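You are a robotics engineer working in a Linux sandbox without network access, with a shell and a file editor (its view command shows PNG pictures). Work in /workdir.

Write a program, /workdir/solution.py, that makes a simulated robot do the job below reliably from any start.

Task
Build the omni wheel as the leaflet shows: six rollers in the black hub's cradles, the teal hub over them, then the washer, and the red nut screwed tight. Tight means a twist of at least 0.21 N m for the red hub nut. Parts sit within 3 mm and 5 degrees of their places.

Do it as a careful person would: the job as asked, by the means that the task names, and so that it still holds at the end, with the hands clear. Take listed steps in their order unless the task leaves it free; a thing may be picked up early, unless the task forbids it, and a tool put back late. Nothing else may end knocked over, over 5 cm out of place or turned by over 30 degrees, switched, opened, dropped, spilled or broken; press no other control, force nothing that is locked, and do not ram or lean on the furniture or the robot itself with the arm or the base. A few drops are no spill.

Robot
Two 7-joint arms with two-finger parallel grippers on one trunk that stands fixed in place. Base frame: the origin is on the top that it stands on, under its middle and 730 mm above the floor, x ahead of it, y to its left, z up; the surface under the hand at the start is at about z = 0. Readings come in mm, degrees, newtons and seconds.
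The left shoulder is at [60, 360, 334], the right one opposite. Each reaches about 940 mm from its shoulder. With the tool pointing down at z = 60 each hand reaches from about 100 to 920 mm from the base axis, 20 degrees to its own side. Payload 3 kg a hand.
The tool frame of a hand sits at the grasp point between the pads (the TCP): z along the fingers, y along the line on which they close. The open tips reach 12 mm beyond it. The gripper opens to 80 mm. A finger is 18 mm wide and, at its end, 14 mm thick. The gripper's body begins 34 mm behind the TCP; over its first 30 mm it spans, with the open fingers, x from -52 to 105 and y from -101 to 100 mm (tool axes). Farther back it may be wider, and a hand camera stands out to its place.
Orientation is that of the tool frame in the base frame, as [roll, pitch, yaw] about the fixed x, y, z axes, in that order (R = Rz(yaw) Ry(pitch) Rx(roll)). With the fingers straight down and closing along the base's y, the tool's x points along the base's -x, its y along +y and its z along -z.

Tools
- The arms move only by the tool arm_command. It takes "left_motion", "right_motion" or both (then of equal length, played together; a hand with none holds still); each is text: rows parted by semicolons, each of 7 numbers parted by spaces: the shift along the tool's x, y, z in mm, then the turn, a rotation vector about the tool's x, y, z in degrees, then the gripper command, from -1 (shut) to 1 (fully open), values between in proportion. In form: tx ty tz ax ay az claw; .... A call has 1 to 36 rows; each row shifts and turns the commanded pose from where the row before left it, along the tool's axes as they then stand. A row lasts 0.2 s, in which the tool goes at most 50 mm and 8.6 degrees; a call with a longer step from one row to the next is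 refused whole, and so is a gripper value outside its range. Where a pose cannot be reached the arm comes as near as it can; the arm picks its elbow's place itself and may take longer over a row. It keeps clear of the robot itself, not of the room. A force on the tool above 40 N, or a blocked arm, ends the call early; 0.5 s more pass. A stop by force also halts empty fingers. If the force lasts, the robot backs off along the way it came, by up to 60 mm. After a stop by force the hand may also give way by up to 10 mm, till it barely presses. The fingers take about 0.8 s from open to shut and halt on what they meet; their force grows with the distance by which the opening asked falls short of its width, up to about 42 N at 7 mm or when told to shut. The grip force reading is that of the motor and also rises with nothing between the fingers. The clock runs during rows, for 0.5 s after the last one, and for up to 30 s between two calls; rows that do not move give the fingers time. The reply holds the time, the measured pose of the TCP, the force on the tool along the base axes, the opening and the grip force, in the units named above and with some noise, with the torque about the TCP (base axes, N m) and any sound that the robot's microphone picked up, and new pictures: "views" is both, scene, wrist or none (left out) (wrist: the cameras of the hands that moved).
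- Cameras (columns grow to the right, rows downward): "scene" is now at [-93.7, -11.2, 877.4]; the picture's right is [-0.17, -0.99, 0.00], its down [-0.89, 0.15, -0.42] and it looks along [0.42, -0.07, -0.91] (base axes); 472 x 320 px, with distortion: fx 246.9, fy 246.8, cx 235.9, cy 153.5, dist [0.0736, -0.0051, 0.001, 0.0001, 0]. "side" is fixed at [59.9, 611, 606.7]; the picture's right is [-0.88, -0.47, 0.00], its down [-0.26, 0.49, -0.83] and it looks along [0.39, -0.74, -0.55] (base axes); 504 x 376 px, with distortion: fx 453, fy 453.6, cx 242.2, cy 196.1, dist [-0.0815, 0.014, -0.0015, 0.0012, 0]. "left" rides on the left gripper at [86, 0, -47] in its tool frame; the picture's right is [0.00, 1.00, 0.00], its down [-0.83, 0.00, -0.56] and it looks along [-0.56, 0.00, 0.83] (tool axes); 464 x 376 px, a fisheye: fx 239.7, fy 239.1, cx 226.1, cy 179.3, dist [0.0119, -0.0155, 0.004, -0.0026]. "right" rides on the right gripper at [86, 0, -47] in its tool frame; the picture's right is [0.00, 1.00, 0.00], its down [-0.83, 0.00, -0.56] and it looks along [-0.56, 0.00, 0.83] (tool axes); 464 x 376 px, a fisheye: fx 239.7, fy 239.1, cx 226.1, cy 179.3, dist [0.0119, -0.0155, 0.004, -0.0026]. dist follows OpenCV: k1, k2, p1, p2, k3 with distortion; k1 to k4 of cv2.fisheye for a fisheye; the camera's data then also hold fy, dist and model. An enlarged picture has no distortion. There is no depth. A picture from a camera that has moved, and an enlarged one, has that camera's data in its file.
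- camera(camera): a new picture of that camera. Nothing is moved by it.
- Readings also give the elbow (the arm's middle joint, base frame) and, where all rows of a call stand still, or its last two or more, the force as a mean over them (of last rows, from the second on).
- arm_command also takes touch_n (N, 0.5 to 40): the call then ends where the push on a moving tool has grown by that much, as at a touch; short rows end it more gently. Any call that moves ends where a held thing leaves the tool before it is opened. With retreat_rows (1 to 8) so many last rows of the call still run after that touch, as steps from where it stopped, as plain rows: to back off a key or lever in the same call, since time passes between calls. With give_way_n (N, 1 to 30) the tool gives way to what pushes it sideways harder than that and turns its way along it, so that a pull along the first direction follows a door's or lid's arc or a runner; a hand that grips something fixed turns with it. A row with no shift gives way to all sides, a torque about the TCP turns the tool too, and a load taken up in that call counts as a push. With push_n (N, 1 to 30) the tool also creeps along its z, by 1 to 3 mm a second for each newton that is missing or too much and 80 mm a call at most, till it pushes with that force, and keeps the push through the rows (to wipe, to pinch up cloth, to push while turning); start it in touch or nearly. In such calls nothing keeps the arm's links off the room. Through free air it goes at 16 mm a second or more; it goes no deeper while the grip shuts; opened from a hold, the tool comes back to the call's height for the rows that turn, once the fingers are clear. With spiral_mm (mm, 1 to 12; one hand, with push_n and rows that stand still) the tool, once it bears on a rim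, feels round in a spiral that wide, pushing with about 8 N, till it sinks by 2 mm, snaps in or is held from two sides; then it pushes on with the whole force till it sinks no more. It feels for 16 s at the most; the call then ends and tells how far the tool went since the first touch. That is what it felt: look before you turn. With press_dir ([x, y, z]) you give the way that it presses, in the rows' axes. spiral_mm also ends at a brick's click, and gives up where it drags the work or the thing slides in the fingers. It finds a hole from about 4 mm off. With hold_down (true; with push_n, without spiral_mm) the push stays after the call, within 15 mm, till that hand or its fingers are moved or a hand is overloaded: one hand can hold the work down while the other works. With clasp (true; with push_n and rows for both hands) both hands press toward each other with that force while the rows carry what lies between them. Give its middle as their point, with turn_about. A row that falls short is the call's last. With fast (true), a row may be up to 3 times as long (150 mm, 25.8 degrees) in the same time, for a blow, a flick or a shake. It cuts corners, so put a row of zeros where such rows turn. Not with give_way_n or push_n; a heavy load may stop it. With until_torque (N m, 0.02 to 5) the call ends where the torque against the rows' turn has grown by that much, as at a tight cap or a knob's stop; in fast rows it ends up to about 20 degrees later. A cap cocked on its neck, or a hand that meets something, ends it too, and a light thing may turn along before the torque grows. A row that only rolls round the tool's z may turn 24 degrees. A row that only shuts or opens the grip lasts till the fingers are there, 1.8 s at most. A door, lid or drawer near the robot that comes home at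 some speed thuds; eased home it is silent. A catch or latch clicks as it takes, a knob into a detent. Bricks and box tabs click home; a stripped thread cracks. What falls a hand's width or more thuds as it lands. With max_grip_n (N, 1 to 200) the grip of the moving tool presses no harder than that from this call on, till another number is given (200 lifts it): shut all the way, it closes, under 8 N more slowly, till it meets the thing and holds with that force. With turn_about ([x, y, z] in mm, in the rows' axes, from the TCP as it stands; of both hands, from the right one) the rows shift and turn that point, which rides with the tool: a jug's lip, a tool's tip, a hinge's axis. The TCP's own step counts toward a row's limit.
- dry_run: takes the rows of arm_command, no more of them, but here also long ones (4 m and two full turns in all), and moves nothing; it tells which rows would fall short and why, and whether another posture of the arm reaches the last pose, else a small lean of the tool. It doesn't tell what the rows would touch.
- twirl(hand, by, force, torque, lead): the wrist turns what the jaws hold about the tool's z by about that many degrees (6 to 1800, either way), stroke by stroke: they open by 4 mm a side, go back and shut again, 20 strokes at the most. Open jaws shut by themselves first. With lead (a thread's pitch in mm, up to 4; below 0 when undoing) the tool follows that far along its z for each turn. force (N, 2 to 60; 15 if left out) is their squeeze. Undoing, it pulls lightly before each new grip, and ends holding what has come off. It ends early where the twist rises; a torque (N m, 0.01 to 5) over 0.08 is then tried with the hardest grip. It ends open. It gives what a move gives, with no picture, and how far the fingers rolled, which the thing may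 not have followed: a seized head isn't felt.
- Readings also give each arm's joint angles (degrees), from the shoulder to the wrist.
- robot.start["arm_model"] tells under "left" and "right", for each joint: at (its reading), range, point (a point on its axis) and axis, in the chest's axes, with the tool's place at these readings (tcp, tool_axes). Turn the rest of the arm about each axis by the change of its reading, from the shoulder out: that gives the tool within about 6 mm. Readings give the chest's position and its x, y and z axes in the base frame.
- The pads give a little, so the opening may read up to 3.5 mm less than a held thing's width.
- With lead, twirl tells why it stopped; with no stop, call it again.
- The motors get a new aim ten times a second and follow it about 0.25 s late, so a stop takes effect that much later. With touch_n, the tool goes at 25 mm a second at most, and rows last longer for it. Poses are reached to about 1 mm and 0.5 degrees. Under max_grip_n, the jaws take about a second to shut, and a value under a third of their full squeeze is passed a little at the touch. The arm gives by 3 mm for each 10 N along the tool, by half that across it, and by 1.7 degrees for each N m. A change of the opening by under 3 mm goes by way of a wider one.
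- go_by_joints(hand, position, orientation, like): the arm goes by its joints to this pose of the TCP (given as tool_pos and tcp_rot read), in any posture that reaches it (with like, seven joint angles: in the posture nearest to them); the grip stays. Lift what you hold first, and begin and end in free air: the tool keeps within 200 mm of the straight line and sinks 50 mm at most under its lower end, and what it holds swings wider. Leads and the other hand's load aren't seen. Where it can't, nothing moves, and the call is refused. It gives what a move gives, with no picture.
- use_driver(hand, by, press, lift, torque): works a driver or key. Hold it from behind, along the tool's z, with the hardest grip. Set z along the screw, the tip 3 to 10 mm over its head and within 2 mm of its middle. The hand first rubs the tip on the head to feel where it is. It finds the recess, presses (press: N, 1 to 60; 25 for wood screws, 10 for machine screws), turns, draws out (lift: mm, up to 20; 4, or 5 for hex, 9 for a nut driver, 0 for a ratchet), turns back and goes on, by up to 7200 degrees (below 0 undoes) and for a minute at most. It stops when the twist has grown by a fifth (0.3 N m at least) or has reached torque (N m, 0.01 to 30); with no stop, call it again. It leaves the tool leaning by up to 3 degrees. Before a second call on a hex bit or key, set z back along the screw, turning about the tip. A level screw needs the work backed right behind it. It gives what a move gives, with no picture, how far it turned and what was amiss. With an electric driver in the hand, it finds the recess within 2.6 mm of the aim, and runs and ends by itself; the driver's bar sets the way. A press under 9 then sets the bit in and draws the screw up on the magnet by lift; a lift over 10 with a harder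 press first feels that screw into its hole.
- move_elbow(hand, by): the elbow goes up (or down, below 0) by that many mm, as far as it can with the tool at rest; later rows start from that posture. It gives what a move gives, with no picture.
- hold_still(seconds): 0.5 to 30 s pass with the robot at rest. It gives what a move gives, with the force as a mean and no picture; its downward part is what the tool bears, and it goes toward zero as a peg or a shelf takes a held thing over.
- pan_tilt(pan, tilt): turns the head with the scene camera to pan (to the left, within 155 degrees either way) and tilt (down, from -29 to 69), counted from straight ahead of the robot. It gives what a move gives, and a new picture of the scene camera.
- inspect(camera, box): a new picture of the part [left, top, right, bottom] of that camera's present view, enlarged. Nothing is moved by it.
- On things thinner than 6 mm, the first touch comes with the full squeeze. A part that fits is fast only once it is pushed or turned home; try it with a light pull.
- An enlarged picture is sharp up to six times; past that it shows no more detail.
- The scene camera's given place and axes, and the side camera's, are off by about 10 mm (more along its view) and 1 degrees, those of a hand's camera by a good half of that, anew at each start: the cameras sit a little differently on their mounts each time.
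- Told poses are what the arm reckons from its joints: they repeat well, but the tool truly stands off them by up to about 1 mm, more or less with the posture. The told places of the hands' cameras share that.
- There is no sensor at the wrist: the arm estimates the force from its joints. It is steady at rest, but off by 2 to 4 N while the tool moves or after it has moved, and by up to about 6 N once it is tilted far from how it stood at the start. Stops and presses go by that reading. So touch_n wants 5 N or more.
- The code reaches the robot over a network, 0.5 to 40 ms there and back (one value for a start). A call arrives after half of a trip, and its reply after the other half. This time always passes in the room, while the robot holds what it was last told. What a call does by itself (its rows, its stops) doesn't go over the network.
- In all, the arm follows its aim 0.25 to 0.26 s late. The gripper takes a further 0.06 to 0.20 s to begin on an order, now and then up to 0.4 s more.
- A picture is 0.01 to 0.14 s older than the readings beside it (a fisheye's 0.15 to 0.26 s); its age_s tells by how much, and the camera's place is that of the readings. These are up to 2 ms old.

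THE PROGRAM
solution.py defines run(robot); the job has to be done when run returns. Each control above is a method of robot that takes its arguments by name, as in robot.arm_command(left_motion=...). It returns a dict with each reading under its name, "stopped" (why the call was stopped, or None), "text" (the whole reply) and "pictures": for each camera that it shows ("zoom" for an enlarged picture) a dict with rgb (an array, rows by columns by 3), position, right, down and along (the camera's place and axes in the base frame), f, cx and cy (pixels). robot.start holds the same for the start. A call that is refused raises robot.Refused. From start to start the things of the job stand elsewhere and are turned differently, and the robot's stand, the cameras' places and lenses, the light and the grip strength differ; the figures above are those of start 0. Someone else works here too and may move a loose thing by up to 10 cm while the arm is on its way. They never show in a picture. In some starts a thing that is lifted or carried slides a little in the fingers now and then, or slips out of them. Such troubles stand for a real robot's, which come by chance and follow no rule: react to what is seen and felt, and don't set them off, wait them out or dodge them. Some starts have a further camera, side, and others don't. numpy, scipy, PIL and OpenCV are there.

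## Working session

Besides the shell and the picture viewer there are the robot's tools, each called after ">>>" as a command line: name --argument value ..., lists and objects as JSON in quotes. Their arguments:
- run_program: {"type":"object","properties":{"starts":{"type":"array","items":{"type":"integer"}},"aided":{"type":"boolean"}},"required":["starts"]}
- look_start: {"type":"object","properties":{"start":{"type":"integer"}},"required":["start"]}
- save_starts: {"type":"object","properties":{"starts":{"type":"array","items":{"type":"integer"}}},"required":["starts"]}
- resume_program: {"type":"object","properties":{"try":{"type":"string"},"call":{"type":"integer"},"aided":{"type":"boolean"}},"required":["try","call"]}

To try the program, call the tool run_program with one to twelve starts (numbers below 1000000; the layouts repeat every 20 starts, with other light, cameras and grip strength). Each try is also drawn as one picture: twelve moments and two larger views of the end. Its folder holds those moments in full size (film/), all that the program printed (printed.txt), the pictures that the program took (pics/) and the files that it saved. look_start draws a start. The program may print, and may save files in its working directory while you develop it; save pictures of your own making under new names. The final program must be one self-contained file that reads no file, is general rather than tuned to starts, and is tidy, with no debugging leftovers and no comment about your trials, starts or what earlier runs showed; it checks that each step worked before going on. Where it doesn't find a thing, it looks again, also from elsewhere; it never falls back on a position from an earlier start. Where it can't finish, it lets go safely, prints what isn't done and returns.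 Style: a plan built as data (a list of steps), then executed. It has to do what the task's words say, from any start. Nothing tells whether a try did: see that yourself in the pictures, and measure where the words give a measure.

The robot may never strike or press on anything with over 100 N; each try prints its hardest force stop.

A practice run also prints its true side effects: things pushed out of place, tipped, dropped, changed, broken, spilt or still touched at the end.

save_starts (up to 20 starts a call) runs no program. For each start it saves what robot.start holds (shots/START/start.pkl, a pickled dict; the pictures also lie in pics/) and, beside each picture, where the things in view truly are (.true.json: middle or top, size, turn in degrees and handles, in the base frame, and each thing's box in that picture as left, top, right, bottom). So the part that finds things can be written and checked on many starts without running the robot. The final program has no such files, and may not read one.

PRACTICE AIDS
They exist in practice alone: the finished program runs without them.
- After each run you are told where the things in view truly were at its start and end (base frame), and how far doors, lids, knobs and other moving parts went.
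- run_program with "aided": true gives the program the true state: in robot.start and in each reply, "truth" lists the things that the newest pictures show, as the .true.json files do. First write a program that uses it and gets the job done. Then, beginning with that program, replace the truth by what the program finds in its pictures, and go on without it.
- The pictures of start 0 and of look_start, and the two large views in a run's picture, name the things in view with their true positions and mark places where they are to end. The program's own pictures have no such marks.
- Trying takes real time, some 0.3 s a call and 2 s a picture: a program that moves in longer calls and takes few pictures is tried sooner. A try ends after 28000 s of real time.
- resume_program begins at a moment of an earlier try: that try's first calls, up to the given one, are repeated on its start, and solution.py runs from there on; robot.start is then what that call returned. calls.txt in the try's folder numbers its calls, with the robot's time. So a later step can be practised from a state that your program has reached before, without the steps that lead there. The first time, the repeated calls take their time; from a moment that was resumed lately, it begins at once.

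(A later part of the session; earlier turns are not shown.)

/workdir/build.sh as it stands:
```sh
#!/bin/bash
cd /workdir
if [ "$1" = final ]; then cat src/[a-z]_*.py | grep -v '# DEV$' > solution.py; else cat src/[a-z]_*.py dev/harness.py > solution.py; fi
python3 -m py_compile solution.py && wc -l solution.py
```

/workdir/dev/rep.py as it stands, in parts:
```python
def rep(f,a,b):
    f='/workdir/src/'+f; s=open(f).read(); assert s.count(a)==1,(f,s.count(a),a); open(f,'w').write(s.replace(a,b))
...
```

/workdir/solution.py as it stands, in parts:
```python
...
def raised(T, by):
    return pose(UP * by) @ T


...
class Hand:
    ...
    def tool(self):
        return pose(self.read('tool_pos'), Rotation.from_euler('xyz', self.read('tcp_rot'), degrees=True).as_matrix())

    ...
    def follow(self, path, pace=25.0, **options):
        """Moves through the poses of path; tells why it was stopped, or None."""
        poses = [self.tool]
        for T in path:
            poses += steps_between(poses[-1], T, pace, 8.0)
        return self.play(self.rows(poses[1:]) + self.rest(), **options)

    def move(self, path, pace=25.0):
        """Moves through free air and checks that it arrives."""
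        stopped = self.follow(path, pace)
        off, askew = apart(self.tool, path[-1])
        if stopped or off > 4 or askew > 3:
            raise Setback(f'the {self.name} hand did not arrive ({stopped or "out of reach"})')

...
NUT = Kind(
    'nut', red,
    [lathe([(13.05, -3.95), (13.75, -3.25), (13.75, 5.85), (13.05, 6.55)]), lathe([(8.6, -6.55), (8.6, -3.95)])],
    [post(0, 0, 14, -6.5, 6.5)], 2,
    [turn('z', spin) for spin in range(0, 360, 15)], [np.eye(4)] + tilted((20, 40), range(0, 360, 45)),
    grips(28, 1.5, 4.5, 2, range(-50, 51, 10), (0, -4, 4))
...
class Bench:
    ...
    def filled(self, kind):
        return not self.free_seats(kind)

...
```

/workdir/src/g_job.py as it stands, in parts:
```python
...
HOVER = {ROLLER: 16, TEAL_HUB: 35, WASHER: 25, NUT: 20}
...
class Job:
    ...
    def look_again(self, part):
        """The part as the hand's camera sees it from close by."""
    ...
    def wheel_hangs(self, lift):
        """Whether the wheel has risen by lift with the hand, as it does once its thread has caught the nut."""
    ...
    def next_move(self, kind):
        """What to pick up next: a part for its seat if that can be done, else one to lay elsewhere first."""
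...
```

View /workdir/runs/062_start5017/film.png

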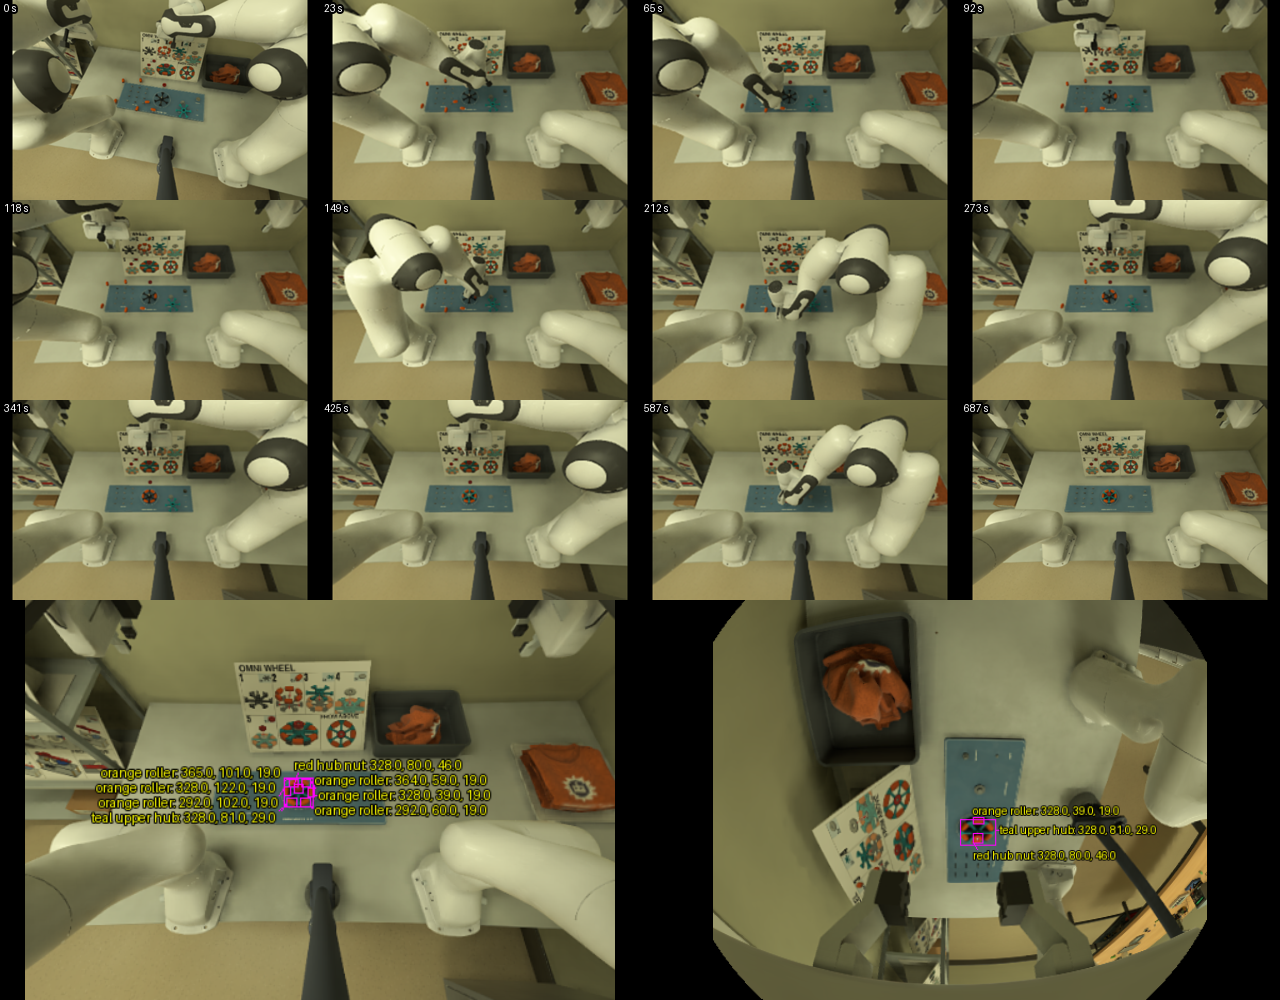

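```bash
cd /workdir && sed -n '1335,1412p' solution.py; cat runs/062_start5017/printed.txt; grep -n "" runs/062_start5017/calls.txt | sed -n '225,300p' | cut -c1-150
```

```text
            clear = [(i, gap, extra) for i in batch for gap, extra in [judge(i)] if gap > -BRUSH]
            if clear:
                postures, strain = self.hand.arm.solve([T for i, _, _ in clear for T in (tools[i], above(tools[i]))])
                found += [(costs[i] + worst + crowding_cost(gap) + 6 * self.near_trunk(q), i, extra)
                          for (i, gap, extra), q, worst in zip(clear, postures[::2], strain.reshape(-1, 2).max(1))
                          if np.isfinite(worst) and self.arm_clear(q)]
            found.sort(key=lambda entry: entry[0])
            while found and found[0][0] <= costs[batch[-1]] + 1:
                yield found.pop(0)
        yield from found

    def grasps(self, part, choices, near=None):
        """Yields the ways to pick up a part by the given grips, best first; near favours a tool pose."""
        kind = part.kind
        lying = part.pose
        if math.radians(slant(kind, lying)) * kind.radius < 2.1:
            lying = pose(lying[:3, 3]) @ turn('z', bearing(lying[:3, 0]))
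        tools = np.concatenate([swung(lying, grip.skew) @ kind.turns @ inv(grip.hold) for grip in choices])
        which = np.repeat(np.arange(len(choices)), len(kind.turns))
        lean = leans(tools)
        costs = np.where(lean < 58, np.array([grip.cost for grip in choices])[which] + lean / 12, np.inf)
        if near is not None:
            costs += swings(near, tools) / 20
        for T in self.hand.failed_grasps:
            costs += 4 * ((norm(tools[:, :3, 3] - T[:3, 3]) < 15) & (swings(T, tools) < 25))

        def judge(i):
            way = [backed(tools[i], by) for by in (0, 10, 22, STAND_OFF)]
            width = choices[which[i]].width + abs(choices[which[i]].skew) / 2
            snug = self.clearance(way, gripper(width + 5), -BRUSH)
            roomy = self.clearance(way, gripper(width + 10), 0) if snug > 0.1 else snug
            return (roomy, width + 10) if snug > 0.1 and roomy > min(snug - 0.5, 2) else (min(snug, 2), width + 5)

        for cost, i, opening in self.best_first(costs, tools, lambda T: backed(T, STAND_OFF), judge):
            yield Grasp(cost, tools[i], choices[which[i]], opening)

    def room_to_drop(self, kind, tool, width):
        """The least gap to the gripper as it sets a part down at this tool pose and backs away."""
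        way = [raised(tool, by) for by in (8 * (kind is WASHER), 15, 35)] + [backed(tool, by) for by in (15, STAND_OFF)]
        return self.clearance(way, gripper(width + 5), -BRUSH)

    def drops(self, kind, hold, width, places, near=None):
        """Yields the ways to set a held part down at one of the places, best first."""
        tools = np.concatenate([place @ kind.turns @ inv(hold) for place in places])
        lean = leans(tools)
        costs = np.where(lean < 52, lean / 15, np.inf)
        if near is not None:
            costs += swings(near, tools) / 150

        def judge(i):
            return self.room_to_drop(kind, tools[i], width), None

        for cost, i, _ in self.best_first(costs, tools, lambda T: raised(T, 35), judge):
            yield Drop(cost, tools[i], tools[i] @ hold)

    def spare_places(self, kind, hands):
        """Roomy places on the board where a part can lie flat, if possible within the reach of both hands."""
        hub, size = self.bench.hub, kind.radius + 8 * (kind is not TEAL_HUB)
        spots = np.array([hub @ pose([x, y, BOARD_TOP]) for x in range(-80, 51, 13) for y in range(-220, 131, 14)])
        disc = balls(np.vstack([circle(r, 0, 24) for r in np.linspace(3, size, 5)]), 0)
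        raised_things = Obstacles(standing(self.solids) + moved(hub, [post(0, 0, HUB_ROOM, 0, 50)]))
        room = np.array([raised_things.clearance(disc, raised(T, 4)) for T in spots])
        overhead = np.array([downward(T[:3, 3] + UP * 80, 0) for T in spots])
        shared = np.all([hand.arm.may_reach(overhead) for hand in hands], 0)
        best = [i for i in np.argsort(-room - 20 * shared, kind='stable') if room[i] > 3][:4]
        return [self.bench.resting(kind, spots[i] @ turn('z', yaw))
                for i in best for yaw in (range(0, 180, 30) if kind is ROLLER else [0])]

    def paths(self, goal):
        """Yields ways from where the hand is to goal: low ones first, then higher ones, and by way of the hub."""
        here, shoulder = self.hand.tool, self.hand.arm.points[1]
        for height in (None, 85, 120, 180, 250, 330):
            tops = [raised(T, height - T[2, 3]) for T in (here, goal)] if height else []
            ways = [(tops, shoulder), (tops, None)]
            if height:
                over_hub = [pose(self.bench.hub[:3, 3] + UP * height, T[:3, :3]) for T in tops]
                ways.append(([tops[0], *over_hub, tops[1]], None))
            for between, middle in ways:
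six rollers in the cradles: the left hand did not arrive (stopped in row 7 (left hand): the held thing left the tool; the commanded pose is now the measured one)
teal hub over the rollers: the right hand did not arrive (stopped in row 5 (right hand): the held thing left the tool; the commanded pose is now the measured one)
teal hub over the rollers: need at least one array to concatenate
The wheel is built and its nut is tight.
225:225 328.0 s inspect
226:226 329.6 s arm_command
227:227 332.2 s arm_command
228:228 334.0 s arm_command
229:229 335.9 s arm_command
230:230 335.9 s inspect
231:231 336.1 s dry_run
232:232 341.0 s arm_command
233:233 341.8 s go_by_joints
234:234 342.7 s arm_command
235:235 342.7 s inspect
236:236 342.8 s camera
237:237 342.9 s inspect
238:238 345.1 s arm_command
239:239 345.2 s dry_run
240:240 349.5 s arm_command
241:241 349.6 s inspect
242:242 351.3 s arm_command
243:243 353.6 s arm_command
244:244 356.0 s arm_command
245:245 357.7 s arm_command
246:246 357.7 s inspect
247:247 357.9 s dry_run
248:248 360.7 s arm_command
249:249 360.7 s inspect
250:250 360.8 s inspect
251:251 362.6 s arm_command
252:252 362.7 s dry_run
253:253 365.6 s arm_command
254:254 366.9 s arm_command
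255:255 369.3 s arm_command
256:256 371.0 s arm_command
257:257 373.1 s arm_command
258:258 373.2 s dry_run
259:259 377.7 s arm_command
260:260 378.5 s go_by_joints
261:261 379.4 s arm_command
262:262 379.4 s inspect
263:263 379.5 s camera
264:264 379.6 s inspect
265:265 380.0 s dry_run
266:266 384.4 s arm_command
267:267 384.4 s inspect
268:268 384.9 s dry_run
269:269 388.9 s arm_command
270:270 389.9 s go_by_joints
271:271 390.9 s arm_command
272:272 390.9 s inspect
273:273 391.0 s camera
274:274 391.1 s inspect
275:275 391.3 s inspect
276:276 393.6 s arm_command
277:277 393.6 s dry_run
278:278 399.4 s arm_command
279:279 399.4 s inspect
280:280 401.2 s arm_command
281:281 403.5 s arm_command
282:282 405.9 s arm_command
283:283 407.6 s arm_command
284:284 407.6 s inspect
285:285 408.1 s dry_run
286:286 411.6 s arm_command
287:287 411.6 s inspect
288:288 411.7 s inspect
289:289 413.5 s arm_command
290:290 417.0 s arm_command
291:291 418.8 s arm_command
292:292 420.7 s arm_command
293:293 420.7 s inspect
294:294 421.0 s dry_run
295:295 424.7 s arm_command
296:296 425.7 s go_by_joints
297:297 426.6 s arm_command
298:298 426.6 s inspect
299:299 426.7 s camera
300:300 426.8 s inspect
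```

```bash
cd /workdir && sed -n '1412,1956p' solution.py
```

```text
            for between, middle in ways:
                stops = [here, *between, goal]
                for long_way in (False, True)[:1 + (apart(here, goal)[1] > 30)]:
                    yield [T for A, B in zip(stops, stops[1:])
                           for T in glide(A, B, middle, long_way and apart(A, B)[1] > 30)]

    def route(self, goal, load=None, beyond=()):
        """A clear path from where the hand is to goal, or None.

        load is a cloud of balls that the hand carries; beyond are poses that it must be able to go on to."""
        hand = self.hand
        clouds = gripper(hand.opening) + ([] if load is None else [load])
        at_ends = self.clearance([hand.tool, goal], clouds) - 0.5
        for gap in sorted({min(4.0, at_ends), min(0.0, at_ends)}, reverse=True):
            for path in self.paths(goal):
                if self.clearance(path, clouds, gap) >= gap:
                    postures = hand.arm.track(hand.posture, path)
                    if postures and all(self.arm_clear(q) for q in postures[::3]):
                        verdict = hand.dry_run(path, beyond)
                        if 'fall short' not in verdict:
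                            return path
                        if 'no clear posture' in verdict:
                            return None
        return None


# ---------------------------------------------------------------- the job

SQUEEZE = 18.0
TIGHT = 0.21
FULL_SQUEEZE = 200.0
PAD_DEPTH = 4.5
LEAD = 1.25
STROKE = 300.0
LOOKOUTS = [(75, 30, 0), (120, 170, 0), (75, -130, 0), (20, 100, -60)]
ALL_ROUND = [(0, 0, 0), (0, 0, 0), (0, 0.8, 0), (0, -0.8, 0), (0.8, 0, 0), (-0.8, 0, 0)]
FEELERS = {ROLLER: [(0, 0, 0), (0, 0, 0), (0, 0.6, 0), (0, -0.6, 0), (0, 0, 2), (0, 0, -2)],
           TEAL_HUB: ALL_ROUND[:4] + [(0.8, 0, 2), (-0.8, 0, -2)], WASHER: ALL_ROUND, NUT: ALL_ROUND}
HOVER = {ROLLER: 16, TEAL_HUB: 35, WASHER: 25, NUT: 20}
SLACK = {ROLLER: 1.5, TEAL_HUB: 2.0, WASHER: 7.0, NUT: 3.0}
PINS_IN_JAWS, BODY_ON_JAW = 3.0, 7.0
Load = namedtuple('Load', 'kind hold width')


def fit_to_seat(kind, hold):
    """Whether a part held like this can go straight into its seat."""
    if kind is ROLLER:
        return abs(hold[1, 0]) < 0.3 and abs(hold[0, 3]) < 7.5
    return hold[2, 2] < 0


def high_end(T):
    """For a roller at T in the frame of its seat: its higher end (1 or -1), and the height of that end."""
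    x, _, height = max(apply(T, [[15, 0, 0], [-15, 0, 0]]), key=lambda end: end[2])
    return np.sign(x), height


class Job:
    def __init__(self, robot):
        self.robot = robot
        readings = dict(robot.start)
        self.hands = [Hand(robot, name, readings) for name in SIDES]
        self.hand = None
        self.load = None
        self.bench = None
        self.setbacks = self.resisted = 0
        self.threaded = self.tight = self.finished = False

    # ---- moving about

    def other(self, hand):
        return next(h for h in self.hands if h is not hand)

    def planner(self, hand=None, without=None):
        hand = hand or self.hand
        return Planner(self.bench, hand, self.other(hand) if hand is self.hand else None, without)

    def lookout(self, hand):
        """Where the hand looks over the board from; each setback in a row gives another place."""
        x, y, yaw = LOOKOUTS[self.setbacks % len(LOOKOUTS)]
        return downward(self.bench.hub[:3, 3] + [x, y * hand.side, 350], yaw * hand.side) @ turn('y', 26)

    def travel(self, goal, *beyond):
        path = self.planner().route(goal, beyond=beyond)
        if path is None:
            raise Setback(f'the {self.hand.name} hand has no clear way')
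        self.hand.move(path, 40)

    def rise(self, hand):
        """Takes a hand up into free air: by a planned route, or else feeling its way up, outward or inward."""
        if hand.tool[2, 3] > 340:
            return
        path = hand is self.hand and self.planner().route(self.lookout(hand))
        if path:
            return hand.move(path, 40)
        out = unit((hand.tool[:3, 3] - hand.arm.points[1]) * [1, 1, 0])
        for aside in (0, 80, -80):
            hand.follow([pose(out * aside + UP * (360 - hand.tool[2, 3])) @ hand.tool], touch_n=15)
            if hand.tool[2, 3] > 200:
                return
        raise Setback(f'the {hand.name} hand cannot rise')

    def park(self, hand):
        self.rise(hand)
        hand.jump(downward([400, 360 * hand.side, 520], -90 * hand.side))
        if hand is self.hand:
            self.hand = None

    def call_out(self, hand):
        """Brings a hand to the lookout over the board; the other one keeps out of the way."""
        if self.hand not in (None, hand):
            self.park(self.hand)
        self.hand = hand
        self.rise(hand)
        hand.jump(self.lookout(hand))
        if not hand.calibrated:
            self.calibrate()
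            self.call_out(hand)

    # ---- looking

    def find_kit(self):
        for hand in sorted(self.hands, key=lambda h: -h.tool[2, 3]):
            self.park(hand)
        for pan, tilt in ((0, 64), (30, 60), (-30, 60)):
            view = View(self.robot.pan_tilt(pan=pan, tilt=tilt)['pictures']['scene'])
            board = find_board(view)
            if board is not None:
                self.bench = Bench(board @ pose([8, 0, 0]))
                return
        raise Setback('the kit board is not in sight')

    def ring_view(self, reach):
        """A picture of the white ring round the black hub, and the ring's middle."""
        guess = apply(self.bench.hub, [0, 0, BOARD_TOP])
        view = self.hand.zoom(guess + circle(RING_RADIUS + reach))
        middle = fit_ring(view, search_ring(view, guess, reach))
        if middle is None:
            raise Setback('the ring round the hub is not in sight')
        return view, middle

    def calibrate(self):
        """Learns how the hand's camera sits, and from that the poses of the hub and the leaflet."""
        hand, bench = self.hand, self.bench
        hand.open_to(80)
        wide, fingers = hand.view(), hand.fingers()
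        sightings = [self.ring_view(70)]
        bench.shift_hub(sightings[0][1])
        if bench.leaflet is None:
            bench.leaflet = find_leaflet(wide, bench.hub)
        if bench.leaflet is None:
            raise Setback('the leaflet is not in sight')
        out = (bench.hub[:3, 3] - hand.arm.points[1]) * [1, 1, 0]
        spot = bench.hub[:3, 3] + unit(out) * max(0, 385 - norm(out))
        for roll, height, further in ((-90, 150, 80), (-45, 90, 0), (0, 170, 0), (90, 150, 80), (170, 95, 0)):
            self.travel(downward(spot + UP * height + further * unit(out), bearing(out) - roll * hand.side))
            sightings.append(self.ring_view(25))
        hand.mount, middle, discord = fit_mount(*zip(*sightings))
        bench.shift_hub(middle)
        wide.pose = wide.told @ hand.mount
        yaw, leaflet = board_yaw(wide, bench.hub), find_leaflet(wide, bench.hub)
        if discord > 1 or yaw is None:
            raise Setback('the pictures of the board do not agree')
        bench.place_hub(pose(bench.hub[:3, 3]) @ turn('z', yaw))
        if leaflet is not None:
            bench.leaflet = leaflet
        bench.bulky = bench.bulky or find_bulky(wide, bench.hub, fingers)
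        hand.calibrated = True

    def survey(self):
        """Looks over the whole board; after a round of setbacks, with the other hand."""
        hand = self.hand or self.hands[0]
        self.call_out(self.other(hand) if self.setbacks and self.setbacks % len(LOOKOUTS) == 0 else hand)
        middle = self.ring_view(110)[1]
        if norm(middle[:2] - self.bench.hub[:2, 3]) > 8:
            self.bench.shift_hub(middle)
            self.hand.calibrated = False
            self.call_out(self.hand)
        self.bench.update(self.hand)

    def look_at_hub(self):
        """Measures the pose of the black hub from close by: by the ring round it, and by its jaws while they show."""
        hand, bench = self.hand, self.bench
        guess = apply(bench.hub, [0, 0, BOARD_TOP])
        view = hand.zoom(guess + circle(RING_RADIUS + 6))
        middle = fit_ring(view, guess, doubt=0.3)
        if middle is None:
            hand.calibrated = False
            raise Setback('the ring round the hub is not where it was')
        bench.shift_hub(middle)
        nest = raised(bench.hub, middle[2] - BOARD_TOP)
        parts = bench.parts + ([Part(self.load.kind, hand.tool @ self.load.hold)] if self.load else [])
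        screens = [body for part in parts for body in part.kind.bodies(part.pose)]
        play, match = fit_edges(view, JAW_EDGES, nest, screens + hand.fingers() + [apply(nest, SPINDLE_BODY)])
        if match > 0.55:
            bench.play = play
        return nest @ bench.play

    def look_again(self, part):
        """The part as the hand's camera sees it from close by."""
        hand, bench, kind = self.hand, self.bench, part.kind
        view = hand.zoom(ball_about(part.pose[:3, 3], kind.radius + 12))
        if kind is WASHER and bench.on_wheel(part.pose):
            T, share = fit_part(view, kind, part.pose, near_to(part.pose, 5, 25), hand.fingers(), [6], kind.attitudes)
        else:
            belief = near_to(part.pose, 2, 10) if kind is WASHER else bench.lies(kind)
            T, share = fit_part(view, kind, part.pose, belief, hand.fingers())
        bench.forget(part)
        if share < 0.85 and kind is not WASHER:
            score = kind.colour(view.rgb) * ~bench.shadows(view, kind, 1)
            found = bench.search(view, kind, part.pose[:3, 3], score, hand.fingers())
            if found is not None:
                rival = fit_part(view, kind, found, belief, hand.fingers(), (1, 0.6))
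                T, share = max((T, share), rival, key=lambda fit: fit[1])
        if share < kind.sure:
            raise Setback(f'the {kind.name} is not where it was')
        bench.parts.append(Part(kind, bench.bedded(view, T) if kind is WASHER else levelled(kind, T)))
        return bench.parts[-1]

    def look_in_hand(self):
        """Measures where the load sits in the tool's frame."""
        hand, (kind, hold, width) = self.hand, self.load
        if not hand.holds(width):
            raise Setback(f'the {kind.name} is not in the fingers')
        expected = hand.tool @ hold
        view = hand.zoom(ball_about(expected[:3, 3], kind.radius + 12))
        searches = [(3, 8, NARROW_SEARCH), (6, 20, WIDE_SEARCH)]
        if kind is WASHER:
            searches.insert(1, (3, 20, NARROW_SEARCH, kind.attitudes))
        for shift, swing, *search in searches:
            T, share = fit_part(view, kind, expected, near_to(expected, shift, swing), hand.fingers(), *search)
            if share > kind.sure:
                self.load = Load(kind, inv(hand.tool) @ T, width)
                return
        raise Setback(f'the {kind.name} is not seen well in the fingers')

    def look_at_seat(self, kind, seat):
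        """Checks that a part that was just let go of is in its seat."""
        view = self.hand.zoom(ball_about(seat[:3, 3], kind.radius + 8))
        T, share = fit_part(view, kind, seat, near_to(seat, 2, 10), self.hand.fingers())
        if share < kind.sure or (kind is WASHER and tinted(view, T)):
            raise Setback(f'the {kind.name} is not seen in its place')
        self.bench.parts.append(Part(kind, seat if sits_in(kind, T, seat) else levelled(kind, T)))
        if not self.bench.seated(self.bench.parts[-1]):
            raise Setback(f'the {kind.name} does not sit right')

    def wheel_hangs(self, lift):
        """Whether the wheel has risen by lift with the hand, as it does once its thread has caught the nut."""
        seat = self.bench.seats(TEAL_HUB)[0]
        view = self.hand.zoom(ball_about(raised(seat, lift / 2)[:3, 3], TEAL_HUB.radius + 12))
        score = TEAL_HUB.colour(view.rgb) - 0.5
        low, high = (score[silhouette(view, TEAL_HUB.bodies(raised(seat, z)))].sum() for z in (0, lift))
        return high > low

    def look_at_nut(self):
        """Measures how high the nut is on its thread."""
        bench, seat = self.bench, self.bench.seats(NUT)[0]
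        halfway = raised(seat, (NUT_HOME - seat[2, 3]) / 2)
        view = self.hand.zoom(ball_about(halfway[:3, 3], NUT.radius + 12))
        T, share = fit_part(view, NUT, halfway, near_to(halfway, np.array([0.2, 0.2, 6]), 3), self.hand.fingers())
        bench.parts = [part for part in bench.parts if part.kind is not NUT]
        if share < NUT.sure:
            raise Setback('the nut is not seen on its thread')
        bench.parts.append(Part(NUT, raised(seat, T[2, 3] - seat[2, 3])))
        return T[2, 3]

    # ---- choosing

    def choose(self, parts, direct):
        """The best hand, part and grasp for taking one of the parts to a seat, or else to a spare place, or None."""
        options = []
        for hand, part in itertools.product(sorted(self.hands, key=lambda h: h is not self.hand), parts):
            kind, planner, drops = part.kind, self.planner(hand, part), {}
            places = self.bench.free_seats(kind) if direct else planner.spare_places(kind, self.hands)
            choices = [grip for grip in kind.grips if not direct or fit_to_seat(kind, grip.hold)]
            for grasp in itertools.islice(planner.grasps(part, choices), 60 if places else 0):
                grip = grasp.grip
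                if id(grip) not in drops:
                    drops[id(grip)] = next(planner.drops(kind, grip.hold, grip.width, places), None)
                if drops[id(grip)]:
                    options.append((grasp.cost + drops[id(grip)].cost + 2 * (hand is not self.hand), hand, part, grasp))
                    break
            if options and options[-1][0] < 5:
                break
        return min(options, key=lambda option: option[0])[1:] if options else None

    def next_move(self, kind):
        """What to pick up next: a part for its seat if that can be done, else one to lay elsewhere first."""
        bench = self.bench
        wanted, covering = bench.loose(kind), bench.on_top(kind)
        if covering and self.threaded:
            raise Setback(f'the {kind.name} is missing under the nut')
        plain = min(kind.grips, key=lambda grip: grip.cost)
        able = [hand for hand in self.hands
                if next(self.planner(hand).drops(kind, plain.hold, plain.width, bench.free_seats(kind)), None)]
        crowding = [] if able else bench.near([bench.hub], HUB_ROOM, kind)
        neighbours = bench.near([part.pose for part in wanted], 45, kind)
        ways = [(0, wanted, True), (12, crowding, False), (13, wanted, False), (20, neighbours, False)]
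        best = (np.inf, None)
        for detour, parts, direct in [(0, covering, False)] if covering else ways:
            choice = self.choose(parts, direct) if detour < best[0] else None
            if choice and detour + choice[2].cost < best[0]:
                best = (detour + choice[2].cost, choice)
        if best[1] is None:
            raise Setback(f'neither hand can get at the {kind.name}')
        return best[1]

    # ---- handling

    def approach(self, part, grasp):
        """Brings the open fingers before the part; tells the part as seen from there, and the grasp for it."""
        hand = self.hand
        hand.open_to(grasp.opening)
        for _ in range(4):
            self.travel(backed(grasp.tool, STAND_OFF), grasp.tool)
            part = self.look_again(part)
            planner = self.planner(without=part)
            grasp = next(itertools.chain(planner.grasps(part, [grasp.grip], hand.tool),
                                         planner.grasps(part, part.kind.grips, hand.tool)), None)
            if grasp is None:
                break
            if abs(grasp.opening - hand.opening) > 2:
                hand.open_to(grasp.opening)
            if max(apart(backed(grasp.tool, STAND_OFF), hand.tool)) < 15:
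                return part, grasp
        raise Setback(f'the {part.kind.name} cannot be taken this way')

    def pick(self, part, grasp):
        hand, kind = self.hand, part.kind
        try:
            part, grasp = self.approach(part, grasp)
            hand.move([backed(grasp.tool, STAND_OFF), backed(grasp.tool, 20)], 10)
            hand.follow([backed(grasp.tool, 17), backed(grasp.tool, -grasp.grip.deeper)], 3, touch_n=8)
            self.bench.forget(part)
            if apart(hand.tool, grasp.tool)[0] > 2.8:
                raise Setback(f'the fingers met something on the way to the {kind.name}')
            hold = inv(hand.tool) @ swung(part.pose, grasp.grip.skew)
            hand.shut(SQUEEZE)
            if not hand.holds(grasp.grip.width):
                hand.open_to(grasp.opening)
                raise Setback(f'the fingers did not close on the {kind.name}')
            self.load = Load(kind, hold, grasp.grip.width)
            hand.move([backed(hand.tool, STAND_OFF)], 10)
            self.look_in_hand()
        except Setback:
            hand.failed_grasps.append(grasp.tool)
            raise

    def carry(self, places, height):
        """Brings the load to a height over one of the places; tells that place, or None if there is no way."""
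        planner, (kind, hold, width) = self.planner(), self.load
        cloud = balls(apply(hold, kind.balls[:, :3]), 1.0)
        for drop in itertools.islice(planner.drops(kind, hold, width, places, self.hand.tool), 16 if places else 0):
            path = planner.route(raised(drop.tool, height), cloud, [drop.tool])
            if path:
                self.hand.move(path, 40)
                return drop.place
        return None

    def let_go(self):
        self.hand.open_to(max(self.load.width, self.hand.opening) + 5)
        self.load = None
        self.hand.move([backed(self.hand.tool, STAND_OFF)], 8)

    def lay_aside(self):
        hand, kind = self.hand, self.load.kind
        place = self.carry(self.planner().spare_places(kind, self.hands), 35)
        if place is None:
            raise Setback(f'there is no place to lay the {kind.name} down')
        with contextlib.suppress(Setback):
            self.look_in_hand()
        goal = place @ inv(self.load.hold)
        hand.move([raised(goal, 20)], 10)
        hand.follow([raised(goal, 0.3)], 3, touch_n=6)
        self.let_go()
        self.bench.parts.append(Part(kind, place))

    def set_in(self, place):
        """Lowers the load into its seat.

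        Where it will not go down, the way it has tipped in the fingers tells where to aim; else each side is tried."""
        hand, bench, kind = self.hand, self.bench, self.load.kind
        seat = min(kind.seats, key=lambda seat: norm((bench.hub @ seat - place)[:3, 3]))
        symmetry = inv(bench.hub @ seat) @ place
        hub = self.look_at_hub()
        self.look_in_hand()
        feelers, aim, slack = list(FEELERS[kind]), np.zeros(3), SLACK[kind]
        for _ in range(7):
            x, y, yaw = aim + feelers[0]
            goal = hub @ seat @ nudge([x, y, 0, 0, 0, yaw]) @ symmetry @ inv(self.load.hold)
            if self.planner().room_to_drop(kind, goal, self.load.width) < -BRUSH:
                break
            hand.move([raised(goal, HOVER[kind] + 8), raised(goal, HOVER[kind])], 5)
            hand.follow([raised(goal, HOVER[kind] - 1), raised(goal, -3)], 2, touch_n=7)
            if kind is NUT:
                hand.follow([raised(goal, -0.5)], 1, touch_n=12)
            if not hand.holds(self.load.width):
                raise Setback(f'the {kind.name} slipped out of the fingers')
            stuck, home = inv(hub @ seat) @ hand.tool, hand.tool[2, 3] - goal[2, 3] < slack
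            if not home:
                hand.move([raised(goal, HOVER[kind] + 10)], 5)
                home = kind is NUT and self.wheel_hangs(HOVER[kind] + 10)
                if home:
                    hand.follow([raised(goal, -0.5)], 2, touch_n=12)
            if home:
                self.let_go()
                return self.look_at_seat(kind, bench.hub @ seat)
            hub = self.look_at_hub()
            self.look_in_hand()
            tipped = stuck @ self.load.hold
            end, height = high_end(tipped)
            if kind is WASHER and slant(kind, tipped) > 5:
                aim[:2] -= 0.6 * unit(tipped[:2, 2])
            elif kind is ROLLER and height > BODY_ON_JAW:
                aim[0] -= 0.7 * end
            elif kind is ROLLER and height < PINS_IN_JAWS and slack < PINS_IN_JAWS:
                slack = PINS_IN_JAWS
            else:
                feelers = feelers[1:] + feelers[:1]
        raise Setback(f'the {kind.name} will not go into its place')

    # ---- the steps

    def fit(self, kind):
        """Makes one move towards having all the parts of this kind in their seats."""
        bench = self.bench
        self.survey()
        if kind is WASHER and not any(part.kind is WASHER for part in bench.parts):
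            bench.find_washer(self.hand)
        if bench.filled(kind) or not all(map(bench.filled, KINDS[:KINDS.index(kind)])):
            return
        if not bench.loose(kind):
            raise Setback(f'the {kind.name} is not in sight')
        for part in bench.loose(kind):
            if bench.on_wheel(part.pose):
                self.travel(downward(part.pose[:3, 3] + UP * 60, bearing(-self.hand.tool[:3, 0])))
                self.look_again(part)
        hand, part, grasp = self.next_move(kind)
        if hand is not self.hand:
            self.call_out(hand)
        self.pick(part, grasp)
        ready = part.kind is kind and fit_to_seat(kind, self.load.hold)
        place = self.carry(bench.free_seats(kind), HOVER[kind] + 10) if ready else None
        if place is None:
            self.lay_aside()
        else:
            self.set_in(place)

    def take_nut(self, height, squeeze, wound):
        """Winds the open hand back to this wrist angle, and grips the nut, which stands at this height, from above."""
        hand = self.hand
        hand.open_to(37)
        hand.roll(wound - hand.wrist)
        hand.settle(downward(self.bench.hub[:3, 3] + UP * (height + 9), bearing(-hand.tool[:3, 0])))
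        hand.shut(squeeze)
        if not hand.holds(28):
            raise Setback('the fingers did not close on the nut')

    def wring_nut(self, height):
        """Turns the nut on as far as the pads carry it: first with their ends, then slowly with their middles."""
        for depth, squeeze, rate in ((0, 35, 24), (PAD_DEPTH, 30, 8)):
            self.take_nut(height - depth, squeeze, -60)
            self.hand.roll(110, rate)

    def nut_resists(self, height):
        """Wrings the nut, and feels whether it then stands a twist of TIGHT."""
        self.wring_nut(height)
        self.take_nut(height, FULL_SQUEEZE, -15)
        felt = self.hand.roll(24, rate=3, until_torque=TIGHT)
        self.resisted += felt
        return felt

    def tighten(self):
        """Runs the nut down its thread until it has resisted three times, and ends on turns in which the pads slip."""
        bench = self.bench
        hand = max(self.hands, key=lambda h: norm(bench.hub[:2, 3] - h.arm.points[1][:2]))
        if hand is not self.hand or not hand.calibrated or self.setbacks:
            self.call_out(hand)
        hand.open_to(37)
        self.travel(downward(bench.seats(NUT)[0][:3, 3] + UP * STAND_OFF, bearing(-hand.tool[:3, 0])))
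        self.look_at_hub()
        height = float(np.clip(self.look_at_nut(), NUT_HOME, NUT.seats[0][2, 3]))
        hand.move([downward(bench.hub[:3, 3] + UP * (height + 25), bearing(-hand.tool[:3, 0]))], 10)
        self.threaded, resists = True, False
        for _ in range(14):
            sink = min(LEAD * STROKE / 360, height - NUT_HOME)
            self.take_nut(height, SQUEEZE + 6, -STROKE / 2)
            height -= sink
            felt = hand.roll(STROKE, sink=sink, until_torque=0.18) or sink == 0
            while felt and not resists:
                felt = self.nut_resists(height)
                resists = felt and self.resisted >= 3
            if resists:
                self.wring_nut(height)
                break
        hand.open_to(37)
        hand.move([backed(hand.tool, STAND_OFF)], 8)
        if self.look_at_nut() > NUT_HOME + 2:
            raise Setback('the nut has not come down to the washer')
        if not resists:
            raise Setback(f'the nut does not resist a twist of {TIGHT} N m')
        self.tight = True

    def finish(self):
        """Looks the wheel over once more and takes the hands away."""
        self.survey()
        self.park(self.hand)
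        self.finished = True

    def recover(self):
        """Gets the hand empty and away from the parts."""
        hand = self.hand
        if hand is None:
            return
        if self.load and hand.opening > 5:
            try:
                return self.lay_aside()
            except Setback:
                if self.load and hand.opening > 5:
                    hand.follow([raised(hand.tool, TIP - hand.tool[2, 3])], 5, touch_n=6)
        self.load = None
        if hand.claw == -1:
            hand.open_to(hand.opening + 10 if hand.opening > 5 else 5)
        if self.planner().clearance([hand.tool], gripper(hand.opening)) < 15 or hand.tool[2, 3] < 40:
            hand.follow([backed(hand.tool, STAND_OFF)], 8, touch_n=15)


Step = namedtuple('Step', 'what done do moves')


def plan_for(job):
    def fitting(what, kind, moves):
        return Step(what, lambda: job.bench.filled(kind), lambda: job.fit(kind), moves)

    return [
        Step('find the kit', lambda: job.bench is not None, job.find_kit, 3),
        fitting('six rollers in the cradles', ROLLER, 45),
        fitting('teal hub over the rollers', TEAL_HUB, 16),
        fitting('washer on the teal hub', WASHER, 16),
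        fitting('red nut on the thread', NUT, 16),
        Step('nut screwed tight', lambda: job.tight, job.tighten, 6),
        Step('hands clear', lambda: job.finished, job.finish, 5),
    ]
```

```bash
cd /workdir && sed -n '335,480p' solution.py; grep -n "def free_seats" -A14 solution.py; grep -n "def filled" -A6 solution.py; cat dev/rep.py
```

```text
        """The postures along a path from the posture q, or None if it leaves the arm's reach."""
        postures = []
        for T in path:
            (q,), (reached,) = self.inverse([T], [q])
            if not reached:
                return None
            postures.append(q)
        return postures


# ---------------------------------------------------------------- the hands

SIDES = {'left': 1, 'right': -1}
TIP = 12.0


def backed(T, by):
    return T @ pose([0, 0, -by])


def steps_between(A, B, shift, swing):
    """Evenly spaced poses after A up to B, at most shift mm and swing degrees apart."""
    way, spin = B[:3, 3] - A[:3, 3], rotvec(inv(A) @ B)
    count = max(1, math.ceil(max(norm(way) / shift, norm(spin) / swing)))
    return [pose(way * s) @ A @ nudge([0, 0, 0, *(spin * s)]) for s in np.arange(1, count + 1) / count]


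def apart(A, B):
    """Distance and angle between two poses."""
    return norm(A[:3, 3] - B[:3, 3]), norm(rotvec(inv(A) @ B))


class Hand:
    """One arm with its gripper and its camera."""

    def __init__(self, robot, name, readings):
        self.robot, self.name, self.readings = robot, name, readings
        self.side = SIDES[name]
        self.arm = Kinematics(robot.start, name)
        self.claw = min(self.opening / 40 - 1, 1)
        self.lens = robot.start['pictures'][name]
        self.camera_on_tool = inv(self.tool) @ View(self.lens).told
        self.mount = np.eye(4)
        self.calibrated = False
        self.failed_grasps = []

    def read(self, what):
        return self.readings[f'{self.name}_{what}']

    @property
    def tool(self):
        return pose(self.read('tool_pos'), Rotation.from_euler('xyz', self.read('tcp_rot'), degrees=True).as_matrix())

    @property
    def opening(self):
        return self.read('opening')

    @property
    def posture(self):
        return np.array(self.read('joint angles'))

    @property
    def wrist(self):
        """How far the wrist has rolled about the tool's z from the middle of its range."""
        return self.arm.sense * (self.posture[6] - self.arm.middle)

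    def order(self, control, **arguments):
        reply = getattr(self.robot, control)(**arguments)
        self.readings.update(reply)
        return reply

    def rows(self, poses):
        steps = [inv(A) @ B for A, B in zip([self.tool] + poses, poses)]
        return [[*S[:3, 3], *rotvec(S), self.claw] for S in steps]

    def rest(self, count=2):
        return [[0] * 6 + [self.claw]] * count

    def motion(self, rows):
        return {f'{self.name}_motion': '; '.join(' '.join(f'{v:.3f}' for v in row) for row in rows)}

    def play(self, rows, **options):
        """Runs the rows; tells why they were stopped, or None."""
        for i in range(0, len(rows), 36):
            stopped = self.order('arm_command', **self.motion(rows[i:i + 36]), **options)['stopped']
            if stopped:
                return stopped
        return None

    def follow(self, path, pace=25.0, **options):
        """Moves through the poses of path; tells why it was stopped, or None."""
        poses = [self.tool]
        for T in path:
            poses += steps_between(poses[-1], T, pace, 8.0)
        return self.play(self.rows(poses[1:]) + self.rest(), **options)

    def move(self, path, pace=25.0):
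        """Moves through free air and checks that it arrives."""
        stopped = self.follow(path, pace)
        off, askew = apart(self.tool, path[-1])
        if stopped or off > 4 or askew > 3:
            raise Setback(f'the {self.name} hand did not arrive ({stopped or "out of reach"})')

    def settle(self, T):
        """Takes out the last fraction of a millimetre."""
        for _ in range(2):
            off, askew = apart(self.tool, T)
            if off < 0.4 and askew < 0.5:
                break
            self.move([T], 10)

    def roll(self, by, rate=24.0, sink=0.0, **options):
        """Rolls about the tool's z while going sink mm along it; tells whether a rising twist stopped it."""
        count, goal = max(1, math.ceil(abs(by) / rate)), self.tool @ turn('z', by)
        stopped = self.play([[0, 0, sink / count, 0, 0, by / count, self.claw]] * count + self.rest(), **options)
        if stopped and 'torque grew' in stopped:
            return True
        if stopped or apart(self.tool, goal)[1] > 8:
            raise Setback(f'the {self.name} hand did not roll round ({stopped or "out of reach"})')
        return False

    def dry_run(self, path, beyond):
        """What the robot itself says about following the path and going on beyond it."""
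        corners = [path[i] for i in np.unique(np.linspace(0, len(path) - 1, 30).round().astype(int))]
        return self.robot.dry_run(**self.motion(self.rows([*corners, *beyond])))['text']

    def jump(self, T):
        """Goes by joints to a pose high in free air, taking up the elbow-up posture."""
        angles = Rotation.from_matrix(T[:3, :3]).as_euler('xyz', degrees=True)
        reply = self.order('go_by_joints', hand=self.name, position=T[:3, 3].tolist(),
                           orientation=angles.tolist(), like=self.arm.solve([T])[0][0].tolist())
        self.play(self.rest())
        if reply['stopped'] or apart(self.tool, T)[0] > 10:
            raise Setback(f'the {self.name} arm did not arrive ({reply["stopped"]})')

    def open_to(self, width):
        self.claw = float(np.clip(width / 40 - 1, -1, 1))
        self.play(self.rest(4))

    def shut(self, force):
        self.claw = -1.0
        self.play(self.rest(5), max_grip_n=force)

    def holds(self, width):
        return self.claw == -1 and width - 6 < self.opening < width + 1.5

1110:    def free_seats(self, kind):
1111-        return [seat for seat in self.seats(kind)
1112-                if not any(part.kind is kind and sits_in(kind, part.pose, seat) for part in self.parts)]
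1113-
1114-    def filled(self, kind):
1115-        return not self.free_seats(kind)
1116-
1117-    def on_top(self, kind):
1118-        """The topmost part on the black hub that belongs over this kind, in a list of one or none."""
1119-        later = [part for part in self.parts if part.kind in KINDS[KINDS.index(kind) + 1:]
1120-                 and norm((part.pose - self.hub)[:2, 3]) < 50 and part.pose[2, 3] > 24]
1121-        return sorted(later, key=lambda part: part.pose[2, 3])[-1:]
1122-
1123-    def near(self, places, reach, other_than):
1124-        """The loose parts of other kinds that come within reach of one of the places."""
1114:    def filled(self, kind):
1115-        return not self.free_seats(kind)
1116-
1117-    def on_top(self, kind):
1118-        """The topmost part on the black hub that belongs over this kind, in a list of one or none."""
1119-        later = [part for part in self.parts if part.kind in KINDS[KINDS.index(kind) + 1:]
1120-                 and norm((part.pose - self.hub)[:2, 3]) < 50 and part.pose[2, 3] > 24]
def rep(f,a,b):
    f='/workdir/src/'+f; s=open(f).read(); assert s.count(a)==1,(f,s.count(a),a); open(f,'w').write(s.replace(a,b))
def between(f,a,b,new):
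    f='/workdir/src/'+f; s=open(f).read(); i=s.index(a); j=s.index(b,i) if b else len(s); open(f,'w').write(s[:i]+new+s[j:])
```

```bash
cd /workdir && python - <<'E'
import sys; sys.path.insert(0,'dev')
from rep import rep
rep('g_job.py', """                self.look_again(part)
        hand, part, grasp = self.next_move(kind)
""", """                self.look_again(part)
        if bench.filled(kind):
            return
        hand, part, grasp = self.next_move(kind)
""")
rep('g_job.py', """                hand.move([raised(goal, HOVER[kind] + 10)], 5)
                home = kind is NUT and self.wheel_hangs(HOVER[kind] + 10)
""", """                hand.follow([raised(goal, HOVER[kind] + 10)], 5)
                home = kind is NUT and self.wheel_hangs(hand.tool[2, 3] - goal[2, 3])
""")
E
./build.sh final && cp solution.py dev/final_v5.py && diff dev/final_v4.py solution.py; python -c "
import importlib.util as u
s=u.spec_from_file_location('s','solution.py');m=u.module_from_spec(s);s.loader.exec_module(m);print('import ok')"; md5sum solution.py
```

```text
1985 solution.py
1812,1813c1812,1813
<                 hand.move([raised(goal, HOVER[kind] + 10)], 5)
<                 home = kind is NUT and self.wheel_hangs(HOVER[kind] + 10)
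---
>                 hand.follow([raised(goal, HOVER[kind] + 10)], 5)
>                 home = kind is NUT and self.wheel_hangs(hand.tool[2, 3] - goal[2, 3])
1848a1849,1850
>         if bench.filled(kind):
>             return
import ok
132b3835b3f4067e182e3cc7ab865fce  solution.py
```

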